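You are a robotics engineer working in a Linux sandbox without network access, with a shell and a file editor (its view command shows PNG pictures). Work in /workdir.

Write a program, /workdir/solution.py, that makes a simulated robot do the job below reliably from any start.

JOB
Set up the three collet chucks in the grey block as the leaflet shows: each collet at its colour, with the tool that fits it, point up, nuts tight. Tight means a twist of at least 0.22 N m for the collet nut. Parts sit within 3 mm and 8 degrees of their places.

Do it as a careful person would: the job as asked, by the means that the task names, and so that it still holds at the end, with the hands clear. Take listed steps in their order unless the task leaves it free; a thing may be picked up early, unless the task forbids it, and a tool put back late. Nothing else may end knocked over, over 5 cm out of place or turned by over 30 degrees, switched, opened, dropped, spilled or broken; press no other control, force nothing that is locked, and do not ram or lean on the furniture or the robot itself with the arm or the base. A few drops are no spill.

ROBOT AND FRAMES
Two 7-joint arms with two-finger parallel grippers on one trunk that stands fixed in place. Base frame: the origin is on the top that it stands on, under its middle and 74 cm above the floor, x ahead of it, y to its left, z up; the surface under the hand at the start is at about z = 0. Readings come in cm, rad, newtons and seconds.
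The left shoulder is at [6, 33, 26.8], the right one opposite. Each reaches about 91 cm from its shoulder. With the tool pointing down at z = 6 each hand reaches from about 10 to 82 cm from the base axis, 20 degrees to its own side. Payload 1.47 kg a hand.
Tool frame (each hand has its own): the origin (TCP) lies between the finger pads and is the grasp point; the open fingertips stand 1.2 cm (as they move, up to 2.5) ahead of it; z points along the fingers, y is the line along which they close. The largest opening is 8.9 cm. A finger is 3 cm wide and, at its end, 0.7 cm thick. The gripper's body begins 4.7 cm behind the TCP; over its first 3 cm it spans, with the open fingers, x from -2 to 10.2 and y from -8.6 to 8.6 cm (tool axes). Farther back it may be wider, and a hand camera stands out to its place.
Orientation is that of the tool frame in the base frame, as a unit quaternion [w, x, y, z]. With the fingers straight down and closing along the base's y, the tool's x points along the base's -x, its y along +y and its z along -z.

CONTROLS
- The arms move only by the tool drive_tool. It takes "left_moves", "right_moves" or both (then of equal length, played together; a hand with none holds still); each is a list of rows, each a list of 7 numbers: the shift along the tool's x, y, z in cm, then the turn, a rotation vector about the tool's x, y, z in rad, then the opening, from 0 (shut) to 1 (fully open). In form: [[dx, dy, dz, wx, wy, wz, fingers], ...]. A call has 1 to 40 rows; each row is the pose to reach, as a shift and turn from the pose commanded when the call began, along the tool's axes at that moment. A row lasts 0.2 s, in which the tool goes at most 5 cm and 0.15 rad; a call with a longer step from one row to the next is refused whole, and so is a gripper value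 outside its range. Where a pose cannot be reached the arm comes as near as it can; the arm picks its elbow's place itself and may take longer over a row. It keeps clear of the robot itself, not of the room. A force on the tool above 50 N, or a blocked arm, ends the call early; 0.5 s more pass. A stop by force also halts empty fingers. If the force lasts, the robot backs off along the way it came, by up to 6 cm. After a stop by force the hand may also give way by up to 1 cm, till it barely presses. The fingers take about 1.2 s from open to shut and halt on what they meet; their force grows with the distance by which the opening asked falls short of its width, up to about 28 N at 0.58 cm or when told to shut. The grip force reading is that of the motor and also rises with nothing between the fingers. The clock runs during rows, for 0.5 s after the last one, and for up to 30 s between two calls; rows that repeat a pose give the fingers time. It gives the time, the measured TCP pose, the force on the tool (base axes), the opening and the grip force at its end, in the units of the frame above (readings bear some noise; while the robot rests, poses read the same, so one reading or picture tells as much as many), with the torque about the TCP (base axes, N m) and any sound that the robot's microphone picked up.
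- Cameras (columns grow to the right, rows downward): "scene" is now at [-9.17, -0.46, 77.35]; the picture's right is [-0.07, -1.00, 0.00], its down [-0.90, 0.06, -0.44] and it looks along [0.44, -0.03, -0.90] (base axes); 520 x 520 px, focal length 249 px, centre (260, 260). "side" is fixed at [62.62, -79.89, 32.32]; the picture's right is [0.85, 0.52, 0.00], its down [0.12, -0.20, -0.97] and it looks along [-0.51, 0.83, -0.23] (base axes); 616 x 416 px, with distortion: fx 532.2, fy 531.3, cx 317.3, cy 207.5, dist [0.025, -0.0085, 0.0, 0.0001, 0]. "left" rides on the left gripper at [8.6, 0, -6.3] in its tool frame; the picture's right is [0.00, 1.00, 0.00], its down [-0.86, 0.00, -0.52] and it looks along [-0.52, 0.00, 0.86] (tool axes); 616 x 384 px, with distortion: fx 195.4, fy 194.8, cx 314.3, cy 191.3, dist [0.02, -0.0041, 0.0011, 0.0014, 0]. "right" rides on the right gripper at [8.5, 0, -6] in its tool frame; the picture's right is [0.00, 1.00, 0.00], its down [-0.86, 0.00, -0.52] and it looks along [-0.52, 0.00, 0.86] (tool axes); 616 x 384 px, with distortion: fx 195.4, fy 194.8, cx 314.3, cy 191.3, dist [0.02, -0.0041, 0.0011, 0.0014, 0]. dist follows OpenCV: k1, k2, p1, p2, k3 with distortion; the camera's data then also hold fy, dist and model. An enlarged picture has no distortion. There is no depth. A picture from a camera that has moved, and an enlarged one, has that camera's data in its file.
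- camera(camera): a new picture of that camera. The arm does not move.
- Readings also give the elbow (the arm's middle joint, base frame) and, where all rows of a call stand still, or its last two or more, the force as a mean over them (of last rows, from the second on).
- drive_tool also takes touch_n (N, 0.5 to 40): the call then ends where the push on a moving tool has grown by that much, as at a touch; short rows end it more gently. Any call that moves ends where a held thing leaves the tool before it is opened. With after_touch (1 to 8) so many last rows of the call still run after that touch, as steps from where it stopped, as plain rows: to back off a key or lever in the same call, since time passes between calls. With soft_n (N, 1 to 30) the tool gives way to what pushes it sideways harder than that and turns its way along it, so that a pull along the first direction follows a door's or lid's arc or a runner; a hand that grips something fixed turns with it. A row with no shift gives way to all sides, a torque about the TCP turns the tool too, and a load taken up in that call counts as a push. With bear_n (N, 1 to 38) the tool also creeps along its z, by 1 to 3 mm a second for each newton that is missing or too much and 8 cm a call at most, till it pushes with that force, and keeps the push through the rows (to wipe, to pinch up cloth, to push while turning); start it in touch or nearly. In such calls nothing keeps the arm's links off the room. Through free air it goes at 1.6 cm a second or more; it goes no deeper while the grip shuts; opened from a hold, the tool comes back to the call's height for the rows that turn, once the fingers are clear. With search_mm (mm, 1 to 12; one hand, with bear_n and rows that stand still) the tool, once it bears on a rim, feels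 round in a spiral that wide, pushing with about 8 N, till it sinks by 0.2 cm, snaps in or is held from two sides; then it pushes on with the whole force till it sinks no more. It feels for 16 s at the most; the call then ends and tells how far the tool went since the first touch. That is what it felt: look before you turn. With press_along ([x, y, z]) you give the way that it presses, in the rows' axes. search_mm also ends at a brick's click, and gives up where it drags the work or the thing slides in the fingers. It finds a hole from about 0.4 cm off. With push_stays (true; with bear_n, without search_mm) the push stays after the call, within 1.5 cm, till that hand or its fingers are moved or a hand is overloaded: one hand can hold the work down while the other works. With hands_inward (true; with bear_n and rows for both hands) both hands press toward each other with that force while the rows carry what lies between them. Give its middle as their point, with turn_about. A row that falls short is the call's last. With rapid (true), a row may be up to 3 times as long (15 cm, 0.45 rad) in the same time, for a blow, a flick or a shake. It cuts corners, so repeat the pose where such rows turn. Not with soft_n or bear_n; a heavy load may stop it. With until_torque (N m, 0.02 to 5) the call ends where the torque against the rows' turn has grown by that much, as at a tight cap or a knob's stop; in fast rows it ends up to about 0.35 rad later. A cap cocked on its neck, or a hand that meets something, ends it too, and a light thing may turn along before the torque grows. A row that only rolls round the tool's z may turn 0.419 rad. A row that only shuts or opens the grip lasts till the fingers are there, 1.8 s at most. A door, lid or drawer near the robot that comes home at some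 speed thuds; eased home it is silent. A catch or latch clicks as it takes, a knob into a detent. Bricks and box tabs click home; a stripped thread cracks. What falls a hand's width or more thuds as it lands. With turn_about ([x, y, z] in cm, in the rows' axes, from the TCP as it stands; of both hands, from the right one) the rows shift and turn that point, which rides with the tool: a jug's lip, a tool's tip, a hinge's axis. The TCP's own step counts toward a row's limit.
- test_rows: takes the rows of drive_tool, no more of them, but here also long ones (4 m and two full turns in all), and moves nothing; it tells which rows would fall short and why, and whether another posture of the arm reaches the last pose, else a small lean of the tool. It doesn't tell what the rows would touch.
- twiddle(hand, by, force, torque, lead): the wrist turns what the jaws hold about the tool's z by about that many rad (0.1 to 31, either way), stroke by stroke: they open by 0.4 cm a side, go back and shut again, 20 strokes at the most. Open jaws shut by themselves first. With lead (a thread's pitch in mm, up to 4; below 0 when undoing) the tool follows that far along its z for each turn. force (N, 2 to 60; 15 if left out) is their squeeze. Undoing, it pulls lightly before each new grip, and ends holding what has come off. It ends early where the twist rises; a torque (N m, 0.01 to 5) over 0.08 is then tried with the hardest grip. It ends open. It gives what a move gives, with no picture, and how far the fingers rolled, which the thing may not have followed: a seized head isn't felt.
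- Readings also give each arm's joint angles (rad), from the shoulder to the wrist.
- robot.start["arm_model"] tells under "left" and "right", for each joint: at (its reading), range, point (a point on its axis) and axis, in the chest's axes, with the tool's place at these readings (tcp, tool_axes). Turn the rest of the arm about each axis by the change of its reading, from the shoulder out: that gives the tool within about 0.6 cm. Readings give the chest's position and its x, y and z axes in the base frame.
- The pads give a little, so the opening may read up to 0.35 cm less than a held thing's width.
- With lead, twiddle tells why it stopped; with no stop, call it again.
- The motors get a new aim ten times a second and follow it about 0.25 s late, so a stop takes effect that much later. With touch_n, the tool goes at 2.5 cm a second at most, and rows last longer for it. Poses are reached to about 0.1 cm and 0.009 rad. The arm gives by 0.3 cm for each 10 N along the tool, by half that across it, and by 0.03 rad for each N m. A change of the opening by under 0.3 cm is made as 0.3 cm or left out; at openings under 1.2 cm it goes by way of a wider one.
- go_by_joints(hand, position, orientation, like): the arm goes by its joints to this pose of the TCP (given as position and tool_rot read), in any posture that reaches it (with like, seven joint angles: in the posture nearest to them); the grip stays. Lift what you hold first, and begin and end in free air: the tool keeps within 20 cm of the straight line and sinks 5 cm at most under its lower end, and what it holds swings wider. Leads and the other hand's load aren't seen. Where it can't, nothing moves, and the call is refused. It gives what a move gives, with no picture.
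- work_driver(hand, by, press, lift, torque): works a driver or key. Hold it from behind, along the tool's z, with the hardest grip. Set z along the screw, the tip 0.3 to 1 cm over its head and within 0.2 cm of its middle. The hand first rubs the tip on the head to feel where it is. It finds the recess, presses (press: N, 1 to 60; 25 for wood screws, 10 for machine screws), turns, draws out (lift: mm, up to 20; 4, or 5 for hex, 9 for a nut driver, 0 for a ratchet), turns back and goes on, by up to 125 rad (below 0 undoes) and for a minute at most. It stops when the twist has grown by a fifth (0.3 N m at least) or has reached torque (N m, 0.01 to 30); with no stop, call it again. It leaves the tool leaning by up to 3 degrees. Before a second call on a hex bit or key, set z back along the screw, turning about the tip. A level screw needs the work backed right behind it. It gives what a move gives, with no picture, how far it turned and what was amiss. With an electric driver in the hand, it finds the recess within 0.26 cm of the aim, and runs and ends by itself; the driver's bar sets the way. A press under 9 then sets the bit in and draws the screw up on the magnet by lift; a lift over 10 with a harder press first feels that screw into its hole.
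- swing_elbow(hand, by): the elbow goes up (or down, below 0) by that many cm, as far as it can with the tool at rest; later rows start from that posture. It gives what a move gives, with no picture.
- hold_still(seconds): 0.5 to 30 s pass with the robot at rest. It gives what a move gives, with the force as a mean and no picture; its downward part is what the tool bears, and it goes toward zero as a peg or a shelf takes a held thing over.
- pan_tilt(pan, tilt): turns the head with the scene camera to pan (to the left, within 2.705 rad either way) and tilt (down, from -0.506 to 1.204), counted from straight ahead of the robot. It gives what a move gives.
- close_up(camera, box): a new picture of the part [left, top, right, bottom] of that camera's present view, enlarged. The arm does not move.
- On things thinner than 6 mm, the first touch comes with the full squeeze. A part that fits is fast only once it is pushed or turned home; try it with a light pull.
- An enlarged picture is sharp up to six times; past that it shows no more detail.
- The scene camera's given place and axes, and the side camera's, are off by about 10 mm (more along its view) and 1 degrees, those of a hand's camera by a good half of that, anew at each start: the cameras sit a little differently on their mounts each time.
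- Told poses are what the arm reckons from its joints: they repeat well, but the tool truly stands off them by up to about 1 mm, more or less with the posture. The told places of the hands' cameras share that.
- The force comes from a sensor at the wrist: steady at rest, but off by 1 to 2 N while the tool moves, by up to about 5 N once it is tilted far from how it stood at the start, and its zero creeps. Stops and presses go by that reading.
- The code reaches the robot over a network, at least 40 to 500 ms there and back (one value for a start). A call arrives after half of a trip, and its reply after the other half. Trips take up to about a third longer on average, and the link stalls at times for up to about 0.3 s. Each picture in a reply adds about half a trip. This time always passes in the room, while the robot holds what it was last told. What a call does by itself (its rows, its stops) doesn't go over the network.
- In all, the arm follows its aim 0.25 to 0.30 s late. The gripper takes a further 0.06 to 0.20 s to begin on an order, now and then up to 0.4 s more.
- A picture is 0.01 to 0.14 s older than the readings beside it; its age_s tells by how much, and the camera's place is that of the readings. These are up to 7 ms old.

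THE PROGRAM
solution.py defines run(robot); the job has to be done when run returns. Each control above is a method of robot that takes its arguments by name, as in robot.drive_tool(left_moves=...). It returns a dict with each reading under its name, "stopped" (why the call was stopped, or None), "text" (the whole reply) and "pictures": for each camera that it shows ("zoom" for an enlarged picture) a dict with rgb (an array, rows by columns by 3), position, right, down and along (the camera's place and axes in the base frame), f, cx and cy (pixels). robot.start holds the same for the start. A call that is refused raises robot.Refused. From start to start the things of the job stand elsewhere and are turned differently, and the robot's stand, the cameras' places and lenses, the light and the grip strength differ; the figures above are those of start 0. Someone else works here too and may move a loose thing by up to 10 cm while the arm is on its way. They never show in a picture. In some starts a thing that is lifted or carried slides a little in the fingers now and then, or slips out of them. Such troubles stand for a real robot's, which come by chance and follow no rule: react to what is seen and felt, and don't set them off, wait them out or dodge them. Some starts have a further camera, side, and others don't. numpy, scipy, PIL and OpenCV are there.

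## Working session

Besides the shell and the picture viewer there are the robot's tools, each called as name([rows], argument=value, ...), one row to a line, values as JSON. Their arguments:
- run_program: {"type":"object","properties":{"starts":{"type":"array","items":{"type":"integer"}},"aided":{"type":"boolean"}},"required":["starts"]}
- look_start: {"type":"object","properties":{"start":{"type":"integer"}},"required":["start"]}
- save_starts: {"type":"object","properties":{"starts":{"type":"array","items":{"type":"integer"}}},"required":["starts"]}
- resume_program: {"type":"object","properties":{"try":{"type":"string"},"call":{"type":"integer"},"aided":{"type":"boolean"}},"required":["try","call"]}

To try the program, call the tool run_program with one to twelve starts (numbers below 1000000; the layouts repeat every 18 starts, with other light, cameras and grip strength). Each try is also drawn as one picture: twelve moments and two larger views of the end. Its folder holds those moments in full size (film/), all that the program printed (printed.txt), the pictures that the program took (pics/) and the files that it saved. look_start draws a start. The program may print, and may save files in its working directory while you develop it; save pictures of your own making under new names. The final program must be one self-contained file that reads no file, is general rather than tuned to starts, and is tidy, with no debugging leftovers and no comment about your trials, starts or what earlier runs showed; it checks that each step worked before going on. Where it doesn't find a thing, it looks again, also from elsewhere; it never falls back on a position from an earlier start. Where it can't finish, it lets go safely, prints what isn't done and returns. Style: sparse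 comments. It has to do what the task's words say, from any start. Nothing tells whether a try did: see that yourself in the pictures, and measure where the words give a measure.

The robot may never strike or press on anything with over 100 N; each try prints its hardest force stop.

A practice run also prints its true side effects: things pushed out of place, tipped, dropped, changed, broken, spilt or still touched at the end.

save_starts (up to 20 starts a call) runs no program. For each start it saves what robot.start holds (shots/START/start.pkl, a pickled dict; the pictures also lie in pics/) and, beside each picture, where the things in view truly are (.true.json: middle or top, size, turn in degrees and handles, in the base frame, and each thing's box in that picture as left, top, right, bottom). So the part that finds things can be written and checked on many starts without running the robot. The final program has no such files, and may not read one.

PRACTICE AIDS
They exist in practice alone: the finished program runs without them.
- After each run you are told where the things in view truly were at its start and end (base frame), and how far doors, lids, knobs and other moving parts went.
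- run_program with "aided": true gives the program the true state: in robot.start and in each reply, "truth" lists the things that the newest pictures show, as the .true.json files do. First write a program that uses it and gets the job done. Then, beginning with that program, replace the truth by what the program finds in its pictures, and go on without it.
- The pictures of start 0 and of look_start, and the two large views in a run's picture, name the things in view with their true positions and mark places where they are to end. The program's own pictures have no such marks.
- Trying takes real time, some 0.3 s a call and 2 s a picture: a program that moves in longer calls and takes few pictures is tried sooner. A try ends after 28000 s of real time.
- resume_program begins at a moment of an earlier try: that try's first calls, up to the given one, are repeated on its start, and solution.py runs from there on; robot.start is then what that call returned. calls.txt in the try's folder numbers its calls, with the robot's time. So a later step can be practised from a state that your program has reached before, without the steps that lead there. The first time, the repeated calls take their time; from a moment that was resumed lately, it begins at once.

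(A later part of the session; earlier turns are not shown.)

```bash
cd /workdir; cat src/d_see.py src/e_shapes.py src/f_fit.py
```

```text
# ---------------------------------------------------------------- pictures

TABLE, HOLE, DARK, SLATE, STEEL, BRIGHT, RED, BLUE, YELLOW, GOLD, WOOD, PAPER, UNKNOWN = range(13)
SHADES = np.array([(1, 1, 1), (.1, .1, .1), (.3, .27, .32), (.5, .55, .7), (1.05, 1, 1.05), (1.8, 1.6, 1.7),
                   (1.7, .5, .5), (.5, .7, 1.6), (1.9, 1.4, .3), (1.2, .7, .1), (1.4, 1, .65), (1.6, 1.5, 1.4), (1, 1, 1)])
COLOURED = (RED, BLUE, YELLOW, GOLD, WOOD)


def ramp(x, zero, one):
    return np.clip((x - zero) / (one - zero), 0, 1)


def hues(tones):
    """Lightness, redness and blueness on a log scale."""
    r, g, b = np.moveaxis(np.log(tones + 0.06) - np.log(1.06), -1, 0).astype(np.float32)
    return (r + g + b) / 3, r - g, b - g


def likeness(tones):
    """For each material, how much each pixel (given relative to the table's colour) looks like it."""
    light, a, b = hues(tones)
    chroma = np.hypot(a, b)
    grey, black = ramp(chroma, 0.28, 0.18), ramp(light, -0.7, -1.05)
    table = ramp(chroma, 0.075, 0.04) * (1 - black) * ramp(light, 0.55, 0.35)
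    bluish = ramp(b, 0.035, 0.07) * grey
    dark = np.maximum(black * grey, bluish * ramp(light, -0.05, -0.3) * ramp(a, -0.04, 0))
    warm = ramp(-b, 0.1, 0.2) * ramp(a, 0.03, 0.1) * ramp(a + b, 0.45, 0.25)
    golden = ramp(-b - a, 0.15, 0.35)
    wood = warm * (1 - golden) * ramp(a, 0.1, 0.17)
    return np.array([
        table, ramp(light, -0.4, -0.8), dark,
        np.maximum(black * grey, bluish * ramp(light, 0.3, 0.1) * ramp(a, 0.06, 0.02)),
        np.maximum(grey * (1 - 0.3 * table - 0.6 * dark), 0.4 * wood), grey * (0.4 + 0.6 * ramp(light, 0, 0.35)),
        ramp(a + b, 0.2, 0.45) * ramp(a, 0.2, 0.35), ramp(b, 0.24, 0.36), warm * golden, warm * golden,
        np.maximum(wood, 0.4 * black),
        np.maximum(0.45, ramp(a - b, 0.03, 0.06) * ramp(chroma, 0.2, 0.14) * ramp(light, -0.6, -0.3)) * (1 - table),
        1 + 0 * table], np.float32)


def fill(image, uv, value):
    cv2.fillConvexPoly(image, np.round(np.clip(uv, -2e4, 2e4) * 16).astype(np.int32), int(value), shift=4)


def picture_pose(picture):
    axes = np.transpose([picture["right"], picture["down"], picture["along"]])
    return pose(picture["position"], Rotation.from_matrix(axes).as_matrix())


class Lens:
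    """A pinhole camera at pose T (x to the right, y down, z along the view)."""

    def __init__(self, T, f, centre, size):
        self.T, self.f, self.centre, self.size = T, f, np.array(centre, float), np.array(size)

    def pixels(self, seen):
        return self.centre + self.f * seen[..., :2] / np.maximum(seen[..., 2:], 0.5)

    def project(self, points):
        return self.pixels(apply(inverse(self.T), points))

    def at_height(self, uv, z):
        uv = (np.asarray(uv, float) - self.centre) / self.f
        rays = np.concatenate([uv, np.ones_like(uv[..., :1])], -1) @ self.T[:3, :3].T
        return self.T[:3, 3] + rays * (z - self.T[2, 3]) / np.minimum(rays[..., 2:], -0.02)

    def scale(self, point):
        """Pixels for each cm at that point."""
        return self.f / max(0.5, apply(inverse(self.T), point)[2])

    def inside(self, uv, border=0):
        return ((uv >= border) & (uv <= self.size - 1 - border)).all(-1)

    def grid(self):
        return np.stack(np.meshgrid(*map(np.arange, self.size)), -1)


class View(Lens):
    """An undistorted picture whose colours are taken relative to the table's."""

    def __init__(self, picture, camera, tool, width, robot_solids):
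        self.rgb = np.asarray(picture["rgb"], np.float32)
        super().__init__(tool @ camera.mount, picture["f"], (picture["cx"] - 0.5, picture["cy"] - 0.5), self.rgb.shape[1::-1])
        self.camera, self.tool, self.width = camera, tool, width
        balls = gripper_balls(width)[:-4]
        self.blocked = self.covered(robot_solids + [Solid.ball(apply(tool, b[:3]), b[3] + 0.25) for b in balls])
        smooth = cv2.GaussianBlur(self.rgb, (0, 0), 0.9)
        floor = self.at_height(self.grid(), 0)
        self.on_table = (np.abs(floor[..., 0] - 33) < 41) & (np.abs(floor[..., 1]) < 73)
        if camera.tint is None:
            camera.tint = commonest_colour(smooth[(np.abs(floor[..., 0] - 25) < 25) & (np.abs(floor[..., 1]) < 55)])
        light, a, b = hues(smooth / camera.tint)
        bare = self.on_table & (np.hypot(a, b) < 0.03) & (np.abs(light) < 0.6)
        tint = np.median(smooth[bare], 0) if bare.mean() > 0.1 else camera.tint
        self.tones = (self.rgb / tint).astype(np.float32)
        self.likeness = likeness(smooth / tint)

    def covered(self, solids):
        image, back = np.zeros(self.size[::-1], np.uint8), inverse(self.T)
        for solid in solids:
            seen = apply(back, solid.corners())
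            seen = seen[seen[:, 2] > 0.4 * norm(seen, axis=1)]
            if len(seen) > 2:
                fill(image, cv2.convexHull(self.pixels(seen).astype(np.float32))[:, 0], 1)
        return image > 0

    def error_at(self, point):
        """How well this picture tells the place of a thing there."""
        ray = point - self.T[:3, 3]
        return 0.003 * (abs(ray[2]) + 3 * norm(ray[:2])) + 0.6 / self.scale(point) + (not self.camera.calibrated)


def commonest_colour(pixels):
    pixels = pixels[pixels.min(1) > 45]
    _, a, b = hues(pixels / 130)
    counts, *bounds = np.histogram2d(a, b, 80, [(-0.4, 0.4)] * 2)
    i, j = np.unravel_index(cv2.GaussianBlur(counts, (0, 0), 1).argmax(), counts.shape)
    return np.median(pixels[np.hypot(a - bounds[0][i] - 0.005, b - bounds[1][j] - 0.005) < 0.025], 0)


class Camera:
    """A hand's camera; mount is its pose in the tool frame."""

    def __init__(self, hand):
        self.hand, self.full = hand, hand.robot.start["pictures"][hand.name]
        self.mount = inverse(hand.T) @ picture_pose(self.full)
        self.tint, self.calibrated = None, False

    def take(self, point, radius):
        """A picture, enlarged to that radius round the point."""
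        hand = self.hand
        seen = apply(inverse(hand.T @ self.mount), point)
        size = np.array(self.full["rgb"].shape[1::-1])
        off = seen[:2] / max(seen[2], 0.5)
        half = np.clip(self.full["f"] * radius / norm(seen) * (1 + off @ off), size[1] / 12, size[1] / 2) * size / size[1]
        centre = np.clip((self.full["cx"], self.full["cy"]) + self.full["f"] * off, half, size - half)
        box = [int(round(v)) for v in (*(centre - half), *(centre + half))]
        picture = hand.robot.close_up(camera=hand.name, box=box)["pictures"]["zoom"]
        return View(picture, self, hand.T, hand.width, hand.arm() + hand.other.body() + hand.pole)


# ---------------------------------------------------------------- what the things look like

def circle(z, radius, y=0.0):
    angles = np.linspace(0, 2 * np.pi, 48, endpoint=False)
    return np.stack([radius * np.cos(angles), y + radius * np.sin(angles), z + 0 * angles], 1)


def lathe(material, *profile):
    return material, np.vstack([circle(z, radius) for z, radius in profile]), None


def disc(material, z, radius, side=1, y=0.0):
    return material, circle(z, radius, y), side * Z


def box(material, xs, ys, zs, normal=None):
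    return material, np.array(list(itertools.product(xs, ys, zs)), float), normal


class Shape:
    """Convex pieces (material, corners, normal if flat) stacked along z, with the foot at the origin.

    key is the material to search for. bulk lists (pose, half sizes) of the solids that fill the shape."""

    def __init__(self, name, key, pieces, bulk=None, count=1):
        self.name, self.key, self.pieces, self.count = name, key, pieces, count
        self.corners = np.vstack([piece[1] for piece in pieces])
        low, high = self.corners.min(0), self.corners.max(0)
        self.middle, self.length, self.radius = (low + high) / 2, high[2], high[1]
        self.span = norm(self.corners - self.middle, axis=1).max()
        self.levels = np.array([piece[1][:, 2].mean() for piece in pieces]).round(3)
        self.keyed = np.vstack([corners for material, corners, _ in pieces if material == key])
        self.anchor, self.round = self.keyed.mean(0), bulk is None
        self.bulk = bulk or [(pose((0, 0, (a + b) / 2)), (radius, (b - a) / 2)) for a, b, radius in
                             {(c[:, 2].min(), c[:, 2].max(), norm(c[:, :2], axis=1).max().round(2))
                              for _, c, normal in pieces if normal is None and len(c) > 8}]

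    def outlines(self, lens, seen):
        """Material, pixels and corners of each piece's outline, back to front; seen is the pose before the lens."""
        eye = inverse(seen)[:3, 3]
        for k in np.argsort(-np.abs(self.levels - eye[2]), kind="stable"):
            material, corners, normal = self.pieces[k]
            if normal is None or normal @ unit(eye - corners[0]) > 0.05:
                points = apply(seen, corners)
                if points[:, 2].max() > 1:
                    uv = np.clip(lens.pixels(points), -2e4, 2e4)
                    hull = cv2.convexHull(uv.astype(np.float32), returnPoints=False)[:, 0]
                    yield material, uv[hull], corners[hull]

    def paint(self, image, lens, T, value=None):
        for material, uv, _ in self.outlines(lens, inverse(lens.T) @ T):
            fill(image, uv, material if value is None else value)
        return image

    def settled(self, T, floor=0.0):
        return shifted(T, Z * (floor - apply(T, self.corners)[:, 2].min()))


BLOCK_TOP, SOCKETS = 5.36, (7.5, 0, -7.5)
CARRIER_PITCH, RACK_PITCH = 6.8, 4.8


def block_shape():
    pieces = [box(SLATE, (-3.82, 3.82), (-13.9, 13.9), (0, 0.4)), box(SLATE, (-3.82, 3.82), (-11.78, 11.78), (0, BLOCK_TOP))]
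    for colour, y in zip((RED, BLUE, YELLOW), SOCKETS):
        label = (y - 2.23, y + 2.23)
        pieces += [box(colour, (-3.61, -2.645), label, [BLOCK_TOP], Z), box(colour, [-3.82], label, (3.65, 4.95), -X)]
        pieces += [box(BRIGHT, (-0.67, 0.67), (y + side * 1.77, y + side * 2.72), [BLOCK_TOP + 0.82], Z) for side in (-1, 1)]
    return Shape("grey block", BLUE, pieces, [(pose((0, 0, 0.3)), (3.82, 13.9, 0.3)), (pose((0, 0, 2.7)), (3.82, 11.8, 2.7)),
                                              (pose((0, 0, 5.6)), (0.7, 10.3, 0.6))])


def chuck_shape():
    wing = np.linspace(-1, 1, 21) * np.arccos(0.805 / 2.3)
    flange = [(DARK, np.array([(2.3 * np.sin(a), side * 2.3 * np.cos(a), z) for a in wing for z in (4.8, 6.7)]), None)
              for side in (-1, 1)] + [box(DARK, (-1.63, 1.63), (-0.9, 0.9), (4.8, 6.7))]
    return Shape("chuck", DARK, [lathe(STEEL, (0, 0.89), (4.8, 1.59)), *flange, lathe(STEEL, (6.7, 1.53), (8.3, 1.53)),
                                 lathe(STEEL, (8.3, 1.39), (9.45, 1.36), (9.6, 1.26))], count=3)


def collet_shape(name, colour, bore):
    return Shape(name, colour, [lathe(STEEL, (0, 0.87), (0.7, 1), (2.45, 1)), lathe(colour, (2.45, 1), (3.27, 1)),
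                                lathe(STEEL, (3.27, 0.98), (3.4, 0.88)), disc(colour, 3.4, 0.86),
                                disc(STEEL, 3.4, bore + 0.17), disc(HOLE, 3.4, bore + 0.06)])


def tool_shape(name, material, radius, tip):
    return Shape(name, material, [lathe(material, (0, radius), (8.4, radius), (8.8, tip))])


def wooden_shape(name, half, pitch, hole):
    x, y, z = half
    return Shape(name, WOOD, [box(WOOD, (-x, x), (-y, y), (0.25, 2 * z))]
                 + [disc(HOLE, 2 * z, hole, y=k * pitch) for k in (-1, 0, 1) if hole], [(pose((0, 0, z)), half)])


def fingers_shape(width):
    tip, pad = tip_reach(width), width / 2
    return Shape("fingers", DARK, [box(DARK, (-1.5, 1.5), (side * pad, side * (pad + 0.6)), (tip - 3.7, tip))
                                   for side in (-1, 1)], bulk=[None])


BLOCK, CHUCK = block_shape(), chuck_shape()
CARRIER = wooden_shape("chuck carrier", (2.9, 10, 2.7), CARRIER_PITCH, 1.62)
RACK = wooden_shape("drill block", (2, 7, 1.5), RACK_PITCH, 0)
LEAFLET = Shape("leaflet", PAPER, [(PAPER, np.array([(x, y, z) for x, z in ((-9.65, 0), (4.3, 26.4)) for y in (-21, 21)]), None)],
                [(pose((-0.9, 0, 12.3), rot(Y * 0.486)), (2, 21, 15)), (pose((4, 0, 8)), (6, 21, 8))])
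NUT = Shape("nut", DARK, [lathe(DARK, (0, 1.88), (1.8, 1.87), (2.05, 1.74)), disc(HOLE, 2.05, 0.74), disc(HOLE, 0, 1.4, -1)],
            count=3)
COLLETS = [collet_shape("red collet", RED, 0.42), collet_shape("blue collet", BLUE, 0.52),
           collet_shape("yellow collet", YELLOW, 0.62)]
TOOLS = [tool_shape("gold drill", GOLD, 0.4, 0.05), tool_shape("silver reamer", STEEL, 0.5, 0.38),
         tool_shape("black tap", DARK, 0.6, 0.35)]


# ---------------------------------------------------------------- fitting shapes to pictures

def lookup(image, uv):
    u, v = np.clip(np.round(uv), 0, np.array(image.shape[1::-1]) - 1).astype(int).T
    return image[v, u]


def nudge(p):
    return pose(p[:3], rot(p[3:6]))


class Edges:
    """Points on a shape's outlines, and where the picture shows an edge within reach (cm) of each."""

    def __init__(self, view, shape, seen, reach, behind=None, hidden=None):
        self.view = view
        scale = view.f / max(3.0, apply(seen, shape.middle)[2])
        self.points, self.normals, inner, outer = self.sample(view, shape, seen, behind)
        at = view.pixels(apply(seen, self.points))
        keep = view.inside(at, 4) & (inner != outer)
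        if hidden is not None:
            keep &= ~lookup(hidden, at)
        self.points, self.normals, at, inner, outer = (a[keep] for a in (self.points, self.normals, at, inner, outer))
        self.expected, self.scale, self.inner, self.outer = len(at), scale, inner, outer
        self.found, self.weights = at, np.zeros(len(at))
        if len(at):
            self.search(at, inner, outer, max(2.0, reach * scale))

    @staticmethod
    def sample(view, shape, seen, behind):
        drawn = list(shape.outlines(view, seen))
        order = np.zeros(view.size[::-1], np.uint8)
        for k, (_, uv, _) in enumerate(drawn):
            fill(order, uv, k + 1)
        materials = np.array([TABLE] + [piece[0] for piece in drawn])
        parts = []
        for k, (material, uv, corners) in enumerate(drawn):
            sides = np.roll(uv, -1, 0) - uv
            lengths = np.maximum(norm(sides, axis=1), 1e-6)
            ends = np.cumsum(lengths)
            along = np.arange(1.5, ends[-1], max(3, ends[-1] / 300))
            side = np.searchsorted(ends, along)
            share = 1 - (ends[side] - along) / lengths[side]
            points = corners[side] + share[:, None] * (np.roll(corners, -1, 0) - corners)[side]
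            normals = unit(sides[side, ::-1] * (1, -1))
            at = view.pixels(apply(seen, points))
            beyond = lookup(order, at + 2 * normals)
            outer = materials[beyond]
            if behind is not None:
                outer = np.where(beyond == 0, lookup(behind, at + 2 * normals), outer)
            keep = (lookup(order, at - 1.5 * normals) == k + 1) & (beyond <= k)
            parts.append((points[keep], normals[keep], np.full(keep.sum(), material), outer[keep]))
        return (np.concatenate(column) for column in zip(*parts))

    def search(self, at, inner, outer, reach):
        offsets = np.arange(-reach - 4, reach + 4.01, 0.5)
        along = self.normals[:, ::-1] * (1, -1)
        profile = 0
        for aside in (-1.2, 0, 1.2):
            uv = (at[:, None] + offsets[:, None] * self.normals[:, None] + aside * along[:, None]).astype(np.float32)
            profile = profile + cv2.remap(self.view.tones, uv[..., 0], uv[..., 1], cv2.INTER_LINEAR,
                                          borderMode=cv2.BORDER_REPLICATE) / 3
        contrast = SHADES[inner] - SHADES[outer]
        coloured = np.isin(inner, COLOURED) | np.isin(outer, COLOURED)
        contrast = unit(contrast - 0.8 * coloured[:, None] * contrast.mean(1, keepdims=True))
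        drop = -2 * gaussian_filter1d(np.einsum("ntc,nc->nt", profile, contrast), 2, axis=1, order=1)
        vague = (inner == STEEL) & (outer != DARK) & ~coloured | (outer == UNKNOWN)
        drop = np.where(vague[:, None], np.abs(drop), drop)
        peaks = (drop >= np.roll(drop, 1, 1)) & (drop > np.roll(drop, -1, 1)) & (np.abs(offsets) <= reach)
        merit = np.where(peaks, np.minimum(drop, 0.12 + 0.3 * drop), 0) * np.exp(-0.7 * (offsets / reach) ** 2)
        best, rows = np.clip(merit.argmax(1), 1, len(offsets) - 2), np.arange(len(at))
        a, b, c = (drop[rows, best + k] for k in (-1, 0, 1))
        off = offsets[best] + 0.25 * np.clip((a - c) / np.minimum(a - 2 * b + c, -1e-6), -2, 2)
        self.found = at + off[:, None] * self.normals
        self.weights = np.where(merit.max(1) > 0.012, np.clip(b / 0.06, 0, 1), 0)

    def misses(self, seen):
        return ((self.view.pixels(apply(seen, self.points)) - self.found) * self.normals).sum(1)

    def support(self, seen):
        """The share of the outline that lies on edges of the picture."""
        on = np.abs(self.misses(seen)) < 0.8 + 0.03 * self.scale
        return (on * np.minimum(1, 2 * self.weights)).sum() / max(self.expected, 20)


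def adjust(all_edges, place, spread, p, tolerances):
    """The parameters p (expected within spread of zero) for which place(p, view) puts the outlines on their edges."""
    def misses(q):
        return np.concatenate([edges.misses(place(q, edges.view)) for edges in all_edges])

    spread = np.asarray(spread, float)
    sure = np.concatenate([edges.weights * min(1, 40 / (edges.expected + 1)) for edges in all_edges])
    for tolerance in tolerances:
        r = misses(p)
        J = np.transpose([(misses(p + 1e-3 * spread * axis) - r) / 1e-3 if s else 0 * r
                          for s, axis in zip(spread, np.eye(len(p)))])
        relative, step = p / np.maximum(spread, 1e-9), 0 * p
        for _ in range(4):
            weighted = J.T * sure / (1 + ((r + J @ step) / tolerance) ** 2) / 0.5 ** 2
            step = -np.linalg.solve(weighted @ J + np.eye(len(p)), weighted @ r + relative)
        p = p + step * spread
    return p


def fit(views, shape, place, spread, reach, masks=lambda view: ()):
    """Fits the parameters of place(p, view), the shape's pose before each camera. Gives them and the edges."""
    p = np.zeros(len(spread))
    for near in (reach, 0.7 * reach, 0.45 * reach, 0.25 * reach + 0.03, 0.1 * reach + 0.05, 0.08):
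        all_edges = [Edges(view, shape, place(p, view), near, *masks(view)) for view in views]
        tolerance = max(0.6, 0.3 * near * all_edges[0].scale)
        p = adjust(all_edges, place, spread, p, (2 * tolerance, tolerance))
    return p, all_edges


class Evidence:
    """What each pixel tells for each material, beyond what the known things (the backdrop) account for."""

    def __init__(self, view, backdrop):
        self.view, self.open = view, (backdrop == TABLE).astype(np.float32)
        self.gains = view.likeness - np.take_along_axis(view.likeness, backdrop[None], 0)
        self.gains = np.where(backdrop == TABLE, self.gains, np.maximum(self.gains, 0))
        self.gains[TABLE] = (view.likeness[TABLE] - 1) * self.open
        self.seen = (backdrop != UNKNOWN).astype(np.float32)

    def spots(self, shape, count, least):
        """Pixels that show most of the shape's key material."""
        size = 0.6 if shape is BLOCK else np.clip(np.ptp(shape.keyed, axis=0)[:2].min() / 3, 0.3, 4)
        height = min(shape.anchor[2], 2.5 if shape.round else 20)
        view, found = self.view, []
        blur = np.clip(size * view.scale(view.at_height(view.size / 2, height)), 1.5, 40)
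        small = cv2.resize(np.maximum(self.gains[shape.key], 0), None, fx=1.5 / blur, fy=1.5 / blur, interpolation=cv2.INTER_AREA)
        small = cv2.GaussianBlur(small, (0, 0), 1.5)
        for _ in range(count):
            v, u = np.unravel_index(small.argmax(), small.shape)
            if small[v, u] < least:
                break
            found.append((np.array([u, v]) + 0.5) * blur / 1.5 - 0.5)
            cv2.circle(small, (int(u), int(v)), 5, 0, -1)
        return found

    def match(self, shape, poses, reach):
        """The best of the poses, each shifted level by up to reach: its gain (cm2), its share of a full match, itself."""
        view, middle = self.view, np.mean([apply(T, shape.middle) for T in poses], 0)
        eye, scale = view.T[:3, 3], 28 / shape.span
        spread = max(norm(apply(T, shape.middle) - middle) for T in poses)
        half, slide = int(36 + spread * scale), int(np.ceil(reach * scale))
        aimed = pose(eye, rot(swing(view.T[:3, 2], unit(middle - eye))) @ view.T[:3, :3])
        lens = Lens(aimed, scale * norm(middle - eye), (half, half), (2 * half + 1,) * 2)
        side = 2 * (half + slide) + 1
        fine = (np.stack(np.meshgrid(*[np.arange(2 * side)] * 2, indexing="xy"), -1) - side + 0.5) / 2 / lens.f
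        uv = view.project(apply(aimed, 10 * np.dstack([fine, np.ones(fine.shape[:2])]))).astype(np.float32)

        def warped(image):
            return cv2.resize(cv2.remap(image, uv, None, cv2.INTER_LINEAR), (side, side), interpolation=cv2.INTER_AREA)

        gains = {m: warped(self.gains[m]) for m in {TABLE} | {piece[0] for piece in shape.pieces}}
        worth = {TABLE: 0.5, STEEL: 0.6, HOLE: 0.7, **dict.fromkeys((RED, BLUE, YELLOW), 2.0)}
        best = None
        for T in poses:
            stencil = shape.paint(np.zeros(lens.size, np.uint8), lens, T)
            masks = {m: stencil == m for m in gains}
            masks[TABLE] = masks[TABLE] & (cv2.dilate(stencil, np.ones((9, 9))) > 0)
            score = sum(worth.get(m, 1) * cv2.matchTemplate(gains[m], mask.astype(np.float32), cv2.TM_CCORR)
                        for m, mask in masks.items() if mask.any())
            if best is None or score.max() > best[0]:
                best = score.max(), np.unravel_index(score.argmax(), score.shape), T, masks
        gain, (v, u), T, masks = best
        window = np.s_[v:v + 2 * half + 1, u:u + 2 * half + 1]
        due = sum(worth.get(m, 1) * (0.4 if m == STEEL else 1) * mask for m, mask in masks.items() if m != TABLE)
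        shown = (due * warped(self.open)[window]).sum() / due.sum()
        centre = apply(T, shape.middle)
        moved = lens.at_height(lens.project(centre) + (u - slide, v - slide), centre[2])
        return Match(shape, shifted(T, moved - centre), gain / scale ** 2, gain / due.sum() / max(shown, 0.5),
                     (due * warped(self.seen)[window]).sum() / due.sum(), -gains[TABLE][window][masks[TABLE]].mean())


Match = namedtuple("Match", "shape T gain share seen clutter")
```

```bash
cd /workdir; cat src/g_world.py src/h_job.py; echo ------; cat dev.py; echo -----; cat m0.py; echo -----; cat t3.py
```

```text
# ---------------------------------------------------------------- keeping track of the things

class Thing:
    """A shape at pose T, known to about error cm. It is fixed once it sits in the grey block."""

    def __init__(self, shape, T, error=0.1):
        self.shape, self.T, self.error, self.fixed, self.holder = shape, T, error, False, None

    middle = property(lambda self: apply(self.T, self.shape.middle))
    axis = property(lambda self: self.T[:3, 2])
    upright = property(lambda self: self.T[2, 2] > 0.9)

    def solids(self, doubt=1.0):
        return [Solid(self.T @ T, half, min(self.error, doubt)) for T, half in self.shape.bulk]


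def stances(shape, view, spot):
    """Groups of poses in which a shape can rest on the table with its key material at that pixel, and their odds."""
    def placed(turn):
        T = shape.settled(pose(turn=turn)) if shape.round else pose(turn=turn)
        anchor = apply(T, shape.anchor)
        return shifted(T, view.at_height(spot, anchor[2]) - anchor)

    if not shape.round:
        yaws = range(0, 180, 6) if shape.key == WOOD else range(-40, 41, 5)
        return [(1, [placed(rot(Z * rad(yaw))) for yaw in yaws])]
    lean = rot(Y * rad(80 if shape is CHUCK else 90))
    groups = [(0.95 if shape is CHUCK else 0.8, [placed(rot(Z * rad(yaw)) @ lean) for yaw in range(0, 360, 15)])]
    if shape not in TOOLS:
        groups.append((1, [placed(rot(Z * rad(yaw))) for yaw in range(0, 180, 15 if shape is CHUCK else 180)]))
    return groups + ([(0.8, [placed(rot(X * np.pi))])] if shape is NUT or shape in COLLETS else [])


class World:
    def __init__(self):
        self.things, self.confirmed, self.in_rack, self.log = [], [], list(TOOLS), []

    def every(self, shape):
        return [thing for thing in self.things if thing.shape is shape]

    def solids(self, *left_out):
        return [solid for thing in self.things if thing not in left_out for solid in thing.solids()]

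    def backdrop(self, view, *left_out):
        """The material that each pixel should show without those things."""
        image = np.where(view.on_table, TABLE, UNKNOWN).astype(np.uint8)
        things = [thing for thing in self.things if thing not in left_out]
        for thing in sorted(things, key=lambda t: (t.shape.round, -norm(t.middle - view.T[:3, 3]))):
            if thing.shape in (BLOCK, LEAFLET):
                rim = thing.shape.paint(np.zeros_like(image), view, thing.T, 1)
                image[cv2.dilate(rim, np.ones((7, 7))) > 0] = UNKNOWN if thing.shape is LEAFLET else SLATE
            if thing.shape is not LEAFLET:
                thing.shape.paint(image, view, thing.T)
        image[view.blocked] = UNKNOWN
        return image

    def masks(self, view, thing):
        """What lies behind the thing in this picture, and what hides it."""
        hidden = view.blocked.astype(np.uint8)
        eye = view.T[:3, 3]
        for other in self.things:
            if other is not thing and other.shape.round and norm(other.middle - eye) < norm(thing.middle - eye):
                other.shape.paint(hidden, view, other.T, 1)
        return self.backdrop(view, thing), cv2.dilate(hidden, np.ones((5, 5))) > 0

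    def floor_under(self, shape, T):
        """The height that a thing standing there rests on."""
        for carrier in self.every(CARRIER) if shape is CHUCK and T[2, 2] > 0.9 else []:
            if (np.abs(apply(inverse(carrier.T), T[:3, 3])[:2]) < (2.5, 9.5)).all():
                return 0.6
        return 0.5 if shape in TOOLS and T[2, 2] > 0.9 else 0.0

    def refine(self, thing, views, reach):
        """Fits a resting thing's pose to the pictures' edges. Gives the share of its outline that they bear out."""
        shape, start, middle = thing.shape, thing.T, thing.middle
        lying = abs(start[2, 2]) < 0.9
        floor = self.floor_under(shape, start)
        across = unit(np.cross(Z, thing.axis))

        def moved(p):
            T = shifted(turned(turned(start, thing.axis * p[4], middle), Z * p[2] + across * p[3], middle), (p[0], p[1], 0))
            return shape.settled(T, floor) if shape.round else T

        masks = {view: self.masks(view, thing) for view in views}
        spread = (1, 1, 0.2 * (lying or shape is CHUCK or not shape.round), *[0.15 * (lying and shape is CHUCK)] * 2)
        p, edges = fit(views, shape, lambda p, view: inverse(view.T) @ moved(p), spread, reach, masks.get)
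        thing.T = moved(p)
        return np.mean([e.support(inverse(e.view.T) @ thing.T) for e in edges])

    def observe(self, view, afresh=()):
        """Brings what is known up to date with a picture. Things seen better than before are found afresh."""
        self.confirmed, earlier = [], []
        for thing in [t for t in self.things if not t.fixed and not t.holder and t.shape is not BLOCK]:
            if not view.inside(view.project(thing.middle), -view.scale(thing.middle) * thing.shape.span / 2):
                continue
            error = view.error_at(thing.middle)
            match = Evidence(view, self.backdrop(view, thing)).match(thing.shape, [thing.T], 0.3 + error + thing.error)
            if match.seen > (0.45 if thing.shape is LEAFLET else 0.85):
                if match.share < 0.15 or thing in afresh:
                    self.things.remove(thing)
                elif error < 0.8 * thing.error or norm(match.T - thing.T) > 0.5 + error + thing.error:
                    self.things.remove(thing)
                    earlier.append(thing)
                else:
                    self.confirmed.append(thing)
        for shapes in ([BLOCK], [LEAFLET], [CARRIER, RACK], [NUT, CHUCK, TOOLS[2]], *([s] for s in COLLETS + TOOLS[:2])):
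            self.discover(view, shapes)
            for thing in [t for t in earlier if t.shape in shapes]:
                if len(self.every(thing.shape)) < thing.shape.count and all(
                        norm(t.middle - thing.middle) > thing.shape.radius for t in self.things if t.shape in shapes):
                    self.things.append(thing)
            if RACK in shapes:
                self.stock_rack(view)

    def stock_rack(self, view):
        """Puts the tools that have not been taken yet in the drill block's holes."""
        rack = next((thing for thing in self.confirmed if thing.shape is RACK), None)
        if not rack or not self.in_rack:
            return
        holes = [rack.T @ pose((0, k * RACK_PITCH, 0.5)) for k in (-1, 0, 1)]
        self.things = [thing for thing in self.things if thing.shape not in self.in_rack]
        evidence = Evidence(view, self.backdrop(view))
        gains = [[evidence.match(shape, [T], 0.2).gain for T in holes] for shape in self.in_rack]
        order = max(itertools.permutations(range(3), len(gains)), key=lambda o: sum(g[k] for g, k in zip(gains, o)))
        for shape, k in zip(self.in_rack, order):
            self.things.append(Thing(shape, holes[k], rack.error))
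            self.things[-1].holder = rack

    def discover(self, view, shapes):
        """Adds the things of these shapes (with one key material) that the picture shows and that were not expected."""
        missing = [s for s in shapes if len(self.every(s)) < s.count and s not in self.in_rack]
        shapes = [s for s in shapes if s in missing or s not in TOOLS + [BLOCK, LEAFLET]]
        if not shapes:
            return
        evidence = Evidence(view, self.backdrop(view))
        for spot in evidence.spots(shapes[0], 4 + 3 * len(shapes), 0.07 if missing else 0.3):
            thing = self.explain(view, evidence, shapes, spot)
            if thing:
                known = self.every(thing.shape)
                if len(known) >= thing.shape.count:
                    stale = [t for t in known if t not in self.confirmed and not t.fixed and not t.holder]
                    if not stale or thing.support < 0.7:
                        continue
                    self.things.remove(min(stale, key=lambda t: norm(t.middle - thing.middle)))
                self.things.append(thing)
                self.confirmed.append(thing)
                evidence = Evidence(view, self.backdrop(view))

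    def explain(self, view, evidence, shapes, spot):
        """The thing that best accounts for what the picture shows at that spot, if any does."""
        matches = []
        for shape in shapes:
            for odds, poses in stances(shape, view, spot):
                match = evidence.match(shape, poses, 0.3 * shape.span + 0.4 * np.ptp(shape.keyed, axis=0).max())
                if match.share > 0.1:
                    T = shape.settled(match.T, self.floor_under(shape, match.T)) if shape.round else match.T
                    match = evidence.match(shape, [T], 0.15 * shape.span)
                    if match.share > 0.25 and match.seen > (0.25 if shape is LEAFLET else 0.75):
                        matches.append((odds, match))
        best, top = None, max([odds * match.gain for odds, match in matches], default=0)
        for odds, match in matches:
            if odds * match.gain < 0.65 * top:
                continue
            shape = match.shape
            thing = Thing(shape, match.T, view.error_at(apply(match.T, shape.middle)) + 0.5 * (1 - match.seen))
            thing.support = self.refine(thing, [view], 0.12 * shape.span)
            thing.merit = odds * match.gain * thing.support
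            thing.match = match; self.log.append(thing)
            inside = apply(thing.T, shape.middle + np.outer((-0.3, 0, 0.3), Z * shape.length))
            others = [t for t in self.confirmed + self.every(BLOCK) + self.every(LEAFLET)
                      if not (t.shape is CARRIER and shape is CHUCK and thing.upright)]
            if (thing.support > (0.45 if shape.round else 0.7) and thing.support + min(match.share, 0.8) - match.clutter > 0.8
                    and clearance(inside, 0, [s for t in others for s in t.solids(0)]) > 0
                    and (best is None or thing.merit > best.merit)):
                best = thing
        return best


# ---------------------------------------------------------------- looking round

def look_routes(hand, point, distance, solids, slant=0):
    """Poses from which the hand's camera sees the point, best at that slant (degrees) from the vertical."""
    routes = []
    for yaw, (pitch, off), stretch in itertools.product(
            range(0, 360, 30), ((15, 15), (30, 30), (0, 12), (0, 30), (30, 12), (45, 25), (45, 10), (-15, 30)), (1, 1.35, 1.8)):
        R = facing(rad(yaw), rad(pitch))
        eye = point - stretch * distance * R @ (-np.sin(rad(off)), 0, np.cos(rad(off)))
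        cost = abs(abs(off - pitch) - slant) / 15 + abs(pitch) / 90 + 2.5 * (stretch - 1)
        routes.append(Route(cost, pose(eye - R @ hand.camera.mount[:3, 3], R), tag=eye))
    sights = np.array([np.linspace(route.tag, point, 12)[:-2] for route in routes])
    open_sight = clearance(sights, 0.8, solids + hand.chain.column + hand.other.body() + hand.pole) > 0
    roomy = hand.hand_gap(np.array([route.poses[0] for route in routes]), solids, hand.width) > 2
    return [route for route, ok in zip(routes, open_sight & roomy) if ok]
------


import pickle, time
np.set_printoptions(precision=3,suppress=True,linewidth=170)
def keep(tag,view,**k):
    ok,buf=cv2.imencode('.png',view.rgb.astype('u1'))
    with open('log.pkl','ab') as f: pickle.dump(dict(tag=tag,png=buf,f=view.f,centre=view.centre,T=view.T,tool=view.tool,width=view.width,**k),f)
    return view
def make_hands(robot):
    for n in('left','right'):
        if n not in robot.start['pictures']: robot.start['pictures'][n]=robot.camera(camera=n)['pictures'][n]
    shared=dict(robot.start); L,R=Hand(robot,'left',shared),Hand(robot,'right',shared); L.other,R.other=R,L
    return L,R
BY={'collet chuck':CHUCK,'collet nut':NUT,'chuck carrier block':CARRIER,'drill block':RACK,'collet chuck leaflet':LEAFLET,**{s.name:s for s in COLLETS+TOOLS}}
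def start0(robot):
    L,R=make_hands(robot)
    R.camera.mount=R.camera.mount@nudge(np.array([-0.001,-0.323,-1.628,*rad([0.052,-0.001,0.57])]))
    L.camera.mount=L.camera.mount@nudge(np.array([0.208,0.221,0.652,*rad([-0.28,0.438,0.463])]))
    L.camera.calibrated=R.camera.calibrated=True
    return L,R
def tell(h,tag,r=None):
    print(tag,h.T[:3,3],'F',h.force,'Tq',h.torque,'w',h.width,'g',h.shared[h.name+'_grip_force'],r and r['stopped'])
def truth_of(r,name):
    return [(t['centre'],t['yaw'],t['tilt']) for t in r.get('truth',[]) if t['name']==name]
_test=Hand.test
def _t(self,poses):
    s=_test(self,poses)
    if 'every row is in reach' not in s: print('  TEST',self.name,len(poses),poses[-1][:3,3],s[:400].replace('\n',' '))
    return s
Hand.test=_t
_call=Hand.call
def _c(self,control,**a):
    try: r=_call(self,control,**a)
    except self.robot.Refused as e: print('  REFUSED',control,a if control!='drive_tool' else '',e); raise
    if r.get('stopped') and not {'touch_n','until_torque'}&set(a): print('  STOPPED',control,r['stopped'])
    return r
Hand.call=_c
-----
def scene0():
    S=dict(block=Solid(pose((27,-5,2.7)),(3.9,13.5,2.7)),leaf=Solid(pose((53.6,1.2,13.3),rot(Z*rad(-106)))@pose((0,1,-1),rot(X*rad(54))),(21,16.5,1.5)),carrier=Solid(pose((30.5,24,2.7)),(2.9,10,2.7)),
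       rack=Solid(pose((45.8,-33.1,1.5),rot(Z*rad(-5))),(2,7,1.5)),c0=Solid(pose((14.3,20.5,4.8)),(2.3,4.8)),c1=Solid(pose((22,19.7,4.8)),(2.3,4.8)),c2=Solid(pose((20.7,10.9,2.2)),(5,2.4)))
    for k,(x,y,r,h) in dict(blue=(19.3,-36.3,1,3.4),n0=(17.9,-19.4,1.9,2.05),n1=(28.3,-34.3,1.9,2.05),n2=(37.6,-26.4,1.9,2.05),red=(25.8,-27,1,3.4),yellow=(7.5,-14.3,1,3.4),
          drill=(45.8,-33.1,.4,9.3),reamer=(45.4,-37.9,.5,9.3),tap=(46.2,-28.4,.6,9.3)).items(): S[k]=Solid(pose((x,y,h/2)),(r,h/2))
    return S
def but(S,*k): return [s for n,s in S.items() if n not in k]
def shot(h,tag,r=5,at=(0,0,2)): return keep(tag,h.camera.take(apply(h.T,at),r))
def park(h,S):
    s=1 if h.name=='left' else -1
    return h.go([Route(0,pose((8,s*68,32),facing(rad(s*90+a)))) for a in(-90,90)],but(S))
def grip(R,foot,axis,low,w):
    u=R.T@axis; p=np.arctan2(abs(u[0]),-u[2]); s=1 if u[0]>=0 else -1
    at=np.array([-1.5*s,0,tip_reach(w)])+1.5*np.cos(p)*(1-p/rad(55))*np.array([s*np.cos(p),0,np.sin(p)])
    return pose(foot+axis*low-R@at,R)
def grab(h,S,name,foot,low,w,pitches=(0,15,-15,30,-30),gap=1.6,rise=1):
    h.set_gap(w+gap); routes=[]; foot=np.array(foot,float)
    for a in range(0,360,30):
        for p in pitches:
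            G=grip(facing(rad(a),rad(p)),foot,Z,low,w); A=shifted(G,Z*rise)
            routes.append(Route(abs(p)/30,A@pose((0,0,-5)),A,G,tag=(a,p)))
    r=h.go(routes,but(S),but(S,name))
    print('yaw',r.tag,h.q); shot(h,'pre '+name,6,(0,0,6))
    rep=h.move(*r.poses[1:],step=1.5); tell(h,'down',rep)
    rep=h.set_gap(0); tell(h,'shut',rep); shot(h,'held '+name); held=inverse(h.T)@pose(foot)
    rep=h.move(*r.poses[1::-1],step=1.5); h.rest(); tell(h,'lifted',rep); v=shot(h,'lifted '+name)
    del S[name]
    return held
def hover(h,S,held,foot,yaws,down,name):
    routes=[Route(0,T,shifted(T,-Z*down)) for T in[pose(foot,rot(Z*rad(a)))@inverse(held) for a in yaws]]
    r=h.go(routes,but(S),but(S,name)); h.rest(); tell(h,'hover'); print(h.q)
    return r
def where(h,held): return (h.T@held)[:3,3]
-----
def eye_routes(hand,eye,yaws,pitches):
    return [Route(abs(p-pitches[0])/30+abs(wrap(rad(a-yaws[0]))),pose(eye-R@hand.camera.mount[:3,3],R)) for a in yaws for p in pitches for R in[facing(rad(a),rad(p))]]
def run(robot):
    L,R=make_hands(robot)
    unknown=[Solid(pose((35,0,6)),(45,90,6)),Solid(pose((68,0,13)),(22,90,14))]
    def park(h):
        s=1 if h is L else -1
        return h.go([Route(0,pose((8,s*68,32),facing(rad(s*90+a)))) for a in(-90,90)],unknown)
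    if abs(L.T[1,3])<45: park(L)
    for h,eyes in((R,[(27,-12),(27,-48)]),(L,[(27,22)])):
        for k,(x,y) in enumerate(eyes):
            r=h.go(eye_routes(h,np.array((x,y,44.)),(0,-30,30,-60,60,-90,90,180,150,210,120,240),(20,30,10,40)),unknown)
            print(h.name,r and (round(np.degrees(bearing(-r.poses[0][:3,0]))),r.poses[0][2,0].round(2)),h.q)
            if k==0:
                for w in(1.5,5,8.88):
                    h.set_gap(w); h.rest(); keep('fingers '+h.name,h.camera.take(apply(h.T,(0,0,1)),2.6+.25*w),asked=w)
            if k==0: keep('wide '+h.name,h.camera.take(np.array((45.,y,0)),100),truth=robot.camera(camera=h.name).get('truth'))
            keep('survey '+h.name,h.camera.take(np.array((x,y,0.)),26),truth=robot.camera(camera=h.name).get('truth'))
        if h is R: park(h)
```

```bash
cd /workdir; cat off.py; echo -----; cat g9.py; echo ------; cat g13.py; echo -----; cat logmont.py; cat build.sh ed.py
```

```text
# offline helpers
import glob,sys,time
exec(''.join(open(f).read() for f in sorted(glob.glob('/workdir/src/*.py'))))
from logmont import load,sheet
np.set_printoptions(precision=3,suppress=True,linewidth=170)
DATA=['runs/008_start0/log.pkl']+[f'runs/009_start{s}/log.pkl' for s in range(19,28)]
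class Cam:
    def __init__(s,mount): s.tint=None; s.mount=mount; s.calibrated=True
def chains(f):
    import pickle,re
    n=int(re.search(r'start(\d+)',f).group(1))%18; d=pickle.load(open(f'/workdir/shots/{n}/start.pkl','rb'))
    ch=pose(d['chest position'],np.transpose(d['chest axes']))
    return {h:Chain(d['arm_model'][h],ch) for h in('left','right')},d['head pan, tilt'][0]
def mkview(e,cam=None,ch=None):
    tool=e['tool']; solids=e.get('robot',[])
    solids=[Solid(*s) for s in solids]
    if ch and not solids:
        solids=camera_pole(ch[1])
        for name,c in ch[0].items():
            solids+=c.column+[Solid.ball(c.base+Z*26.7,11)]
    v=View(dict(rgb=e['rgb'],f=e['f'],cx=e['centre'][0]+.5,cy=e['centre'][1]+.5),cam or Cam(inverse(tool)@e['T']),tool,e['width'],solids)
    v.e=e
    return v
def draw(view,shape,seen,im=None,colour=(0,255,0),z=1):
    im=cv2.resize(view.rgb.astype('u1'),None,fx=z,fy=z,interpolation=cv2.INTER_CUBIC) if im is None else im
    pts,n,a,b=Edges.sample(view,shape,seen,None)
    for u in view.pixels(apply(seen,pts[a!=b])): cv2.circle(im,tuple(np.round(((u+.5)*z-.5)*16).astype(int).tolist()),8,colour,-1,cv2.LINE_AA,4)
    return im
import pickle
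BY={'collet chuck':CHUCK,'collet nut':NUT,'chuck carrier block':CARRIER,'drill block':RACK,'collet chuck leaflet':LEAFLET,**{s.name:s for s in COLLETS+TOOLS}}
def true_pose(t):
    sh=BY[t['name']]; R=rot(Z*rad(t['yaw']+(90 if sh in(CARRIER,RACK,LEAFLET) else 0)))
    return sh,pose(np.array(t['centre'])-Z*sh.length/2,R)
def sets():
    cal=pickle.load(open('/workdir/cal.pkl','rb'))
    for f in DATA:
        L=load(f); truth={}
        for t in [e for e in L if 'truth' in e][0]['truth']: truth[t['name'],tuple(np.round(np.array(t['centre'])/1.5))]=t
        B=pose(np.round(cal[f,'right'][1][:3,3]))
        cams={k:Cam(cal[f,k][0]) for k in('left','right')}; ch=chains(f)
        yield f,[mkview(e,cams[e['tag'].split()[1]],ch) for e in L if e['tool'] is not None],list(truth.values()),B
def overlay(v,things,z=1):
    im=cv2.resize(v.rgb.astype('u1'),None,fx=z,fy=z,interpolation=cv2.INTER_CUBIC)
    if z==1: im[v.blocked]=im[v.blocked]*(1,.75,.75)
    for t in things:
        if apply(inverse(v.T),t.middle)[2]>5: im=draw(v,t.shape,inverse(v.T)@t.T,im,z=z)
    return im
-----
exec(open('off.py').read())
ims=[];tags=[]
for f,V,truth,B in sets():
    t0=time.time(); W=World(); W.things.append(Thing(BLOCK,B)); out=[]
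    for k,v in enumerate([v for v in V if 'survey' in v.e['tag']]+[v for v in V if 'survey' not in v.e['tag']]):
        W.log=[]; W.observe(v)
        for t in W.log:
            c=[(norm((np.array(u['centre'])-(t.T[:3,3] if t.shape is LEAFLET else t.middle))[:2]),u) for u in truth if BY[u['name']] is t.shape]
            d,u=min(c,key=lambda x:x[0]) if c else (-1,None); acc=t in W.things
            right=u is not None and d<1.5 and ((u['tilt']>45)==(abs(t.T[2,2])<.7)) and t.T[2,2]>-.7
            sc=t.support+t.match.share-t.match.clutter
            dup=right and not acc and any(x.shape is t.shape and norm(x.middle-t.middle)<1 for x in W.confirmed)
            if u is not None and not dup and (acc!=right or (right and (sc<1.0 or t.support<.6 or d>.1+t.error and '22' not in f))):
                print(f[5:16],k,v.e['tag'],t.shape.name,'ACC' if acc else 'rej','ok' if right else 'WRONG',t.middle,'d %.2f e %.2f up %.1f share %.2f seen %.2f clut %.2f sup %.2f'%(d,t.error,t.T[2,2],t.match.share,t.match.seen,t.match.clutter,t.support))
                if len(ims)<12 and (acc!=right or t.support<.6): ims.append(overlay(v,[t])); tags.append(f[5:16]+f' {k} '+t.shape.name)
    errs=[]
    for u in truth:
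        c=[norm((np.array(u['centre'])-t.middle)[:2]) for t in W.things if BY[u['name']] is t.shape]
        if 'leaf' in u['name'] and c: print('leaflet',W.every(LEAFLET)[0].T[:2,3],np.degrees(bearing(W.every(LEAFLET)[0].T[:,0])).round(1),u['centre'],u['yaw']+90)
        elif not c or min(c)>.15: errs.append((u['name'],round(float(min(c)),2) if c else None))
    print('==',f[5:16],round(time.time()-t0,1),len(W.things),errs)
if ims: sheet(ims,'v/a.png',3,1,tags)
------
exec(open('off.py').read())
from scipy.sparse import lil_matrix
M=pickle.load(open('mounts.pkl','rb')); cal=pickle.load(open('cal.pkl','rb'))
def boxes(w,d):
    tip,pad=tip_reach(w)+d[0],w/2+d[1]; P=[]
    for s in(-1,1):
        P+=[((-d[2],d[2]),(s*pad,s*(pad+d[3])),(tip-d[4],tip-d[5])),((-d[6],d[6]),(s*(pad+d[3]),s*(pad+d[7])),(tip-d[8],tip)),
            ((-d[11],d[11]),(s*(pad+d[7]),s*(pad+d[9])),(tip-d[8],tip-d[10]))]
    return P
def fshape(w,d): return Shape('f',DARK,[box(DARK,*b) for b in boxes(w,d)],bulk=[None])
d=np.array([0,0,1.45,.2,3.7,.1,1.55,.7,3.8,1.2,1.7,.8])
S=(0,19,20,21,23,24); cams=[(n,h) for n in S for h in('right','left')]
FV={c:[mkview(e,Cam(M[c])) for e in load(f'runs/022_start{c[0]}/log.pkl') if e['tag']=='fingers '+c[1]] for c in cams}
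F=lambda n:[f for f in DATA if f'start{n}/' in f][0]
BV={c:[mkview(e) for e in load(F(c[0])) if e['tag']=='cal '+c[1]] for c in cams}
B0={c:cal[F(c[0]),c[1]][1] for c in cams}
def hid(v,m):
    v.T=v.tool@m; w=v.width; tip,pad=tip_reach(w),w/2
    return v.covered([Solid(v.tool@pose((0,s*(pad+2.2),tip-5.9)),(1.9,1.9,2.3)) for s in(-1,1)])
P={c:np.zeros(12) for c in cams}
for it,near in enumerate((.25,.15,.1,.07,.06)):
    E={}
    for c in cams:
        m=M[c]@nudge(P[c]); Bp=B0[c]@pose((*P[c][6:8],0),rot(Z*P[c][8])); E[c]=([],[Edges(v,BLOCK,inverse(v.tool@m)@Bp,near+.05) for v in BV[c]])
        for k,v in enumerate(FV[c]):
            w=v.width+P[c][9+k]; e=Edges(v,fshape(w,d),inverse(m),near,None,hid(v,m)); bs=np.sort(np.array(boxes(w,d)),-1)
            out=np.maximum(bs[None,:,:,0]-e.points[:,None],e.points[:,None]-bs[None,:,:,1]); 
            fr=(e.points[:,None]-bs[None,:,:,0])/np.diff(bs)[None,:,:,0]; on=(np.minimum(abs(fr),abs(fr-1))<1e-6).sum(-1)
            e.k=(on*(out.max(-1)<1e-6)).argmax(1); e.fr=fr[np.arange(len(e.k)),e.k]; E[c][0].append(e)
    def res(x):
        dd=x[:12]; r=[(dd-d)/.2]
        for i,c in enumerate(cams):
            p=x[12+12*i:24+12*i]; m=M[c]@nudge(p); Bp=B0[c]@pose((*p[6:8],0),rot(Z*p[8])); r.append(p[9:]/.04)
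            for k,e in enumerate(E[c][0]):
                bs=np.sort(np.array(boxes(e.view.width+p[9+k],dd)),-1)[e.k]; e.points=bs[...,0]+e.fr*np.diff(bs)[...,0]
                r.append(e.misses(inverse(m))*e.weights*1.5)
            r+=[e.misses(inverse(e.view.tool@m)@Bp)*e.weights*.7 for e in E[c][1]]
        return np.concatenate(r)
    s=least_squares(res,np.concatenate([d]+[P[c] for c in cams]),loss='cauchy',x_scale='jac',max_nfev=6); d=s.x[:12]
    for i,c in enumerate(cams): P[c]=s.x[12+12*i:24+12*i]
    print(d,np.median(abs(s.fun)))
for c in cams:
    p=P[c]; Bp=B0[c]@pose((*p[6:8],0),rot(Z*p[8])); m=M[c]@nudge(p)
    print(c,Bp[:2,3],np.degrees(bearing(Bp[:,0])).round(2),p[9:],[round(float(np.median(abs(e.misses(inverse(m))))),2) for e in E[c][0]],[round(float(np.median(abs(e.misses(inverse(e.view.tool@m)@Bp)))),2) for e in E[c][1]])
pickle.dump((d,{c:M[c]@nudge(P[c]) for c in cams}),open('fing.pkl','wb'))
ims=[]
for c in cams[:3]:
    for k,v in enumerate(FV[c]):
        m=M[c]@nudge(P[c]); v.rgb=255*(v.rgb/255)**.6; v.rgb[hid(v,m)]*=(1,.7,.7); ims.append(draw(v,fshape(v.width+P[c][9+k],d),inverse(m)))
sheet(ims,'v/a.png',3)
-----
import sys,pickle,glob,cv2,numpy as np
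from PIL import Image, ImageDraw
def load(run):
    f=sorted(glob.glob(f'runs/{run}*/log.pkl'))[0] if not str(run).endswith('.pkl') else run
    out=[]
    with open(f,'rb') as h:
        while True:
            try: e=pickle.load(h)
            except EOFError: break
            if isinstance(e,list): return e
            if 'png' in e: e['rgb']=cv2.imdecode(e['png'],1)
            out.append(e)
    return out
def sheet(ims,out,cols=3,scale=1.0,tags=None):
    ims=[Image.fromarray(np.clip(i,0,255).astype('u1')) if not isinstance(i,Image.Image) else i for i in ims]
    ims=[im.resize((int(im.width*scale),int(im.height*scale)),Image.LANCZOS) for im in ims]
    w=max(i.width for i in ims);h=max(i.height for i in ims)
    rows=(len(ims)+cols-1)//cols
    W=Image.new('RGB',(w*min(cols,len(ims)),h*rows)); d=ImageDraw.Draw(W)
    for k,im in enumerate(ims):
        W.paste(im,((k%cols)*w,(k//cols)*h)); d.text(((k%cols)*w+3,(k//cols)*h+3),str(tags[k] if tags else k),fill=(255,255,0))
    W.save(out)
if __name__=='__main__':
    L=[e for e in load(sys.argv[1]) if 'rgb' in e]; idx=eval(sys.argv[2]) if len(sys.argv)>2 else range(len(L))
    idx=[i for i in idx if i<len(L)]
    sheet([L[i]['rgb'] for i in idx],'v/a.png',int(sys.argv[3]) if len(sys.argv)>3 else 3,float(sys.argv[4]) if len(sys.argv)>4 else 1,[f"{i} {L[i]['tag']}" for i in idx])
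    print(len(L),[L[i]['tag'] for i in idx])
#!/bin/bash
# build.sh [extra files...] -> solution.py
cd /workdir; cat src/*.py "$@" > solution.py; python3 -m py_compile solution.py && wc -l solution.py
def sub(f,a,b,n=1):
    f=f if '/' in f or f.endswith('.py') else [x for x in __import__('glob').glob('/workdir/src/*.py') if x.split('/')[-1].startswith(f)][0]
    s=open(f).read(); assert s.count(a)>=1,(f,a); assert n==0 or s.count(a)==n,(f,a,s.count(a)); open(f,'w').write(s.replace(a,b))
def cut(f,a,b,new):
    f=f if '/' in f or f.endswith('.py') else [x for x in __import__('glob').glob('/workdir/src/*.py') if x.split('/')[-1].startswith(f)][0]
    s=open(f).read(); i=s.index(a); j=s.index(b,i+1) if b else len(s); open(f,'w').write(s[:i]+new+s[j:])
```

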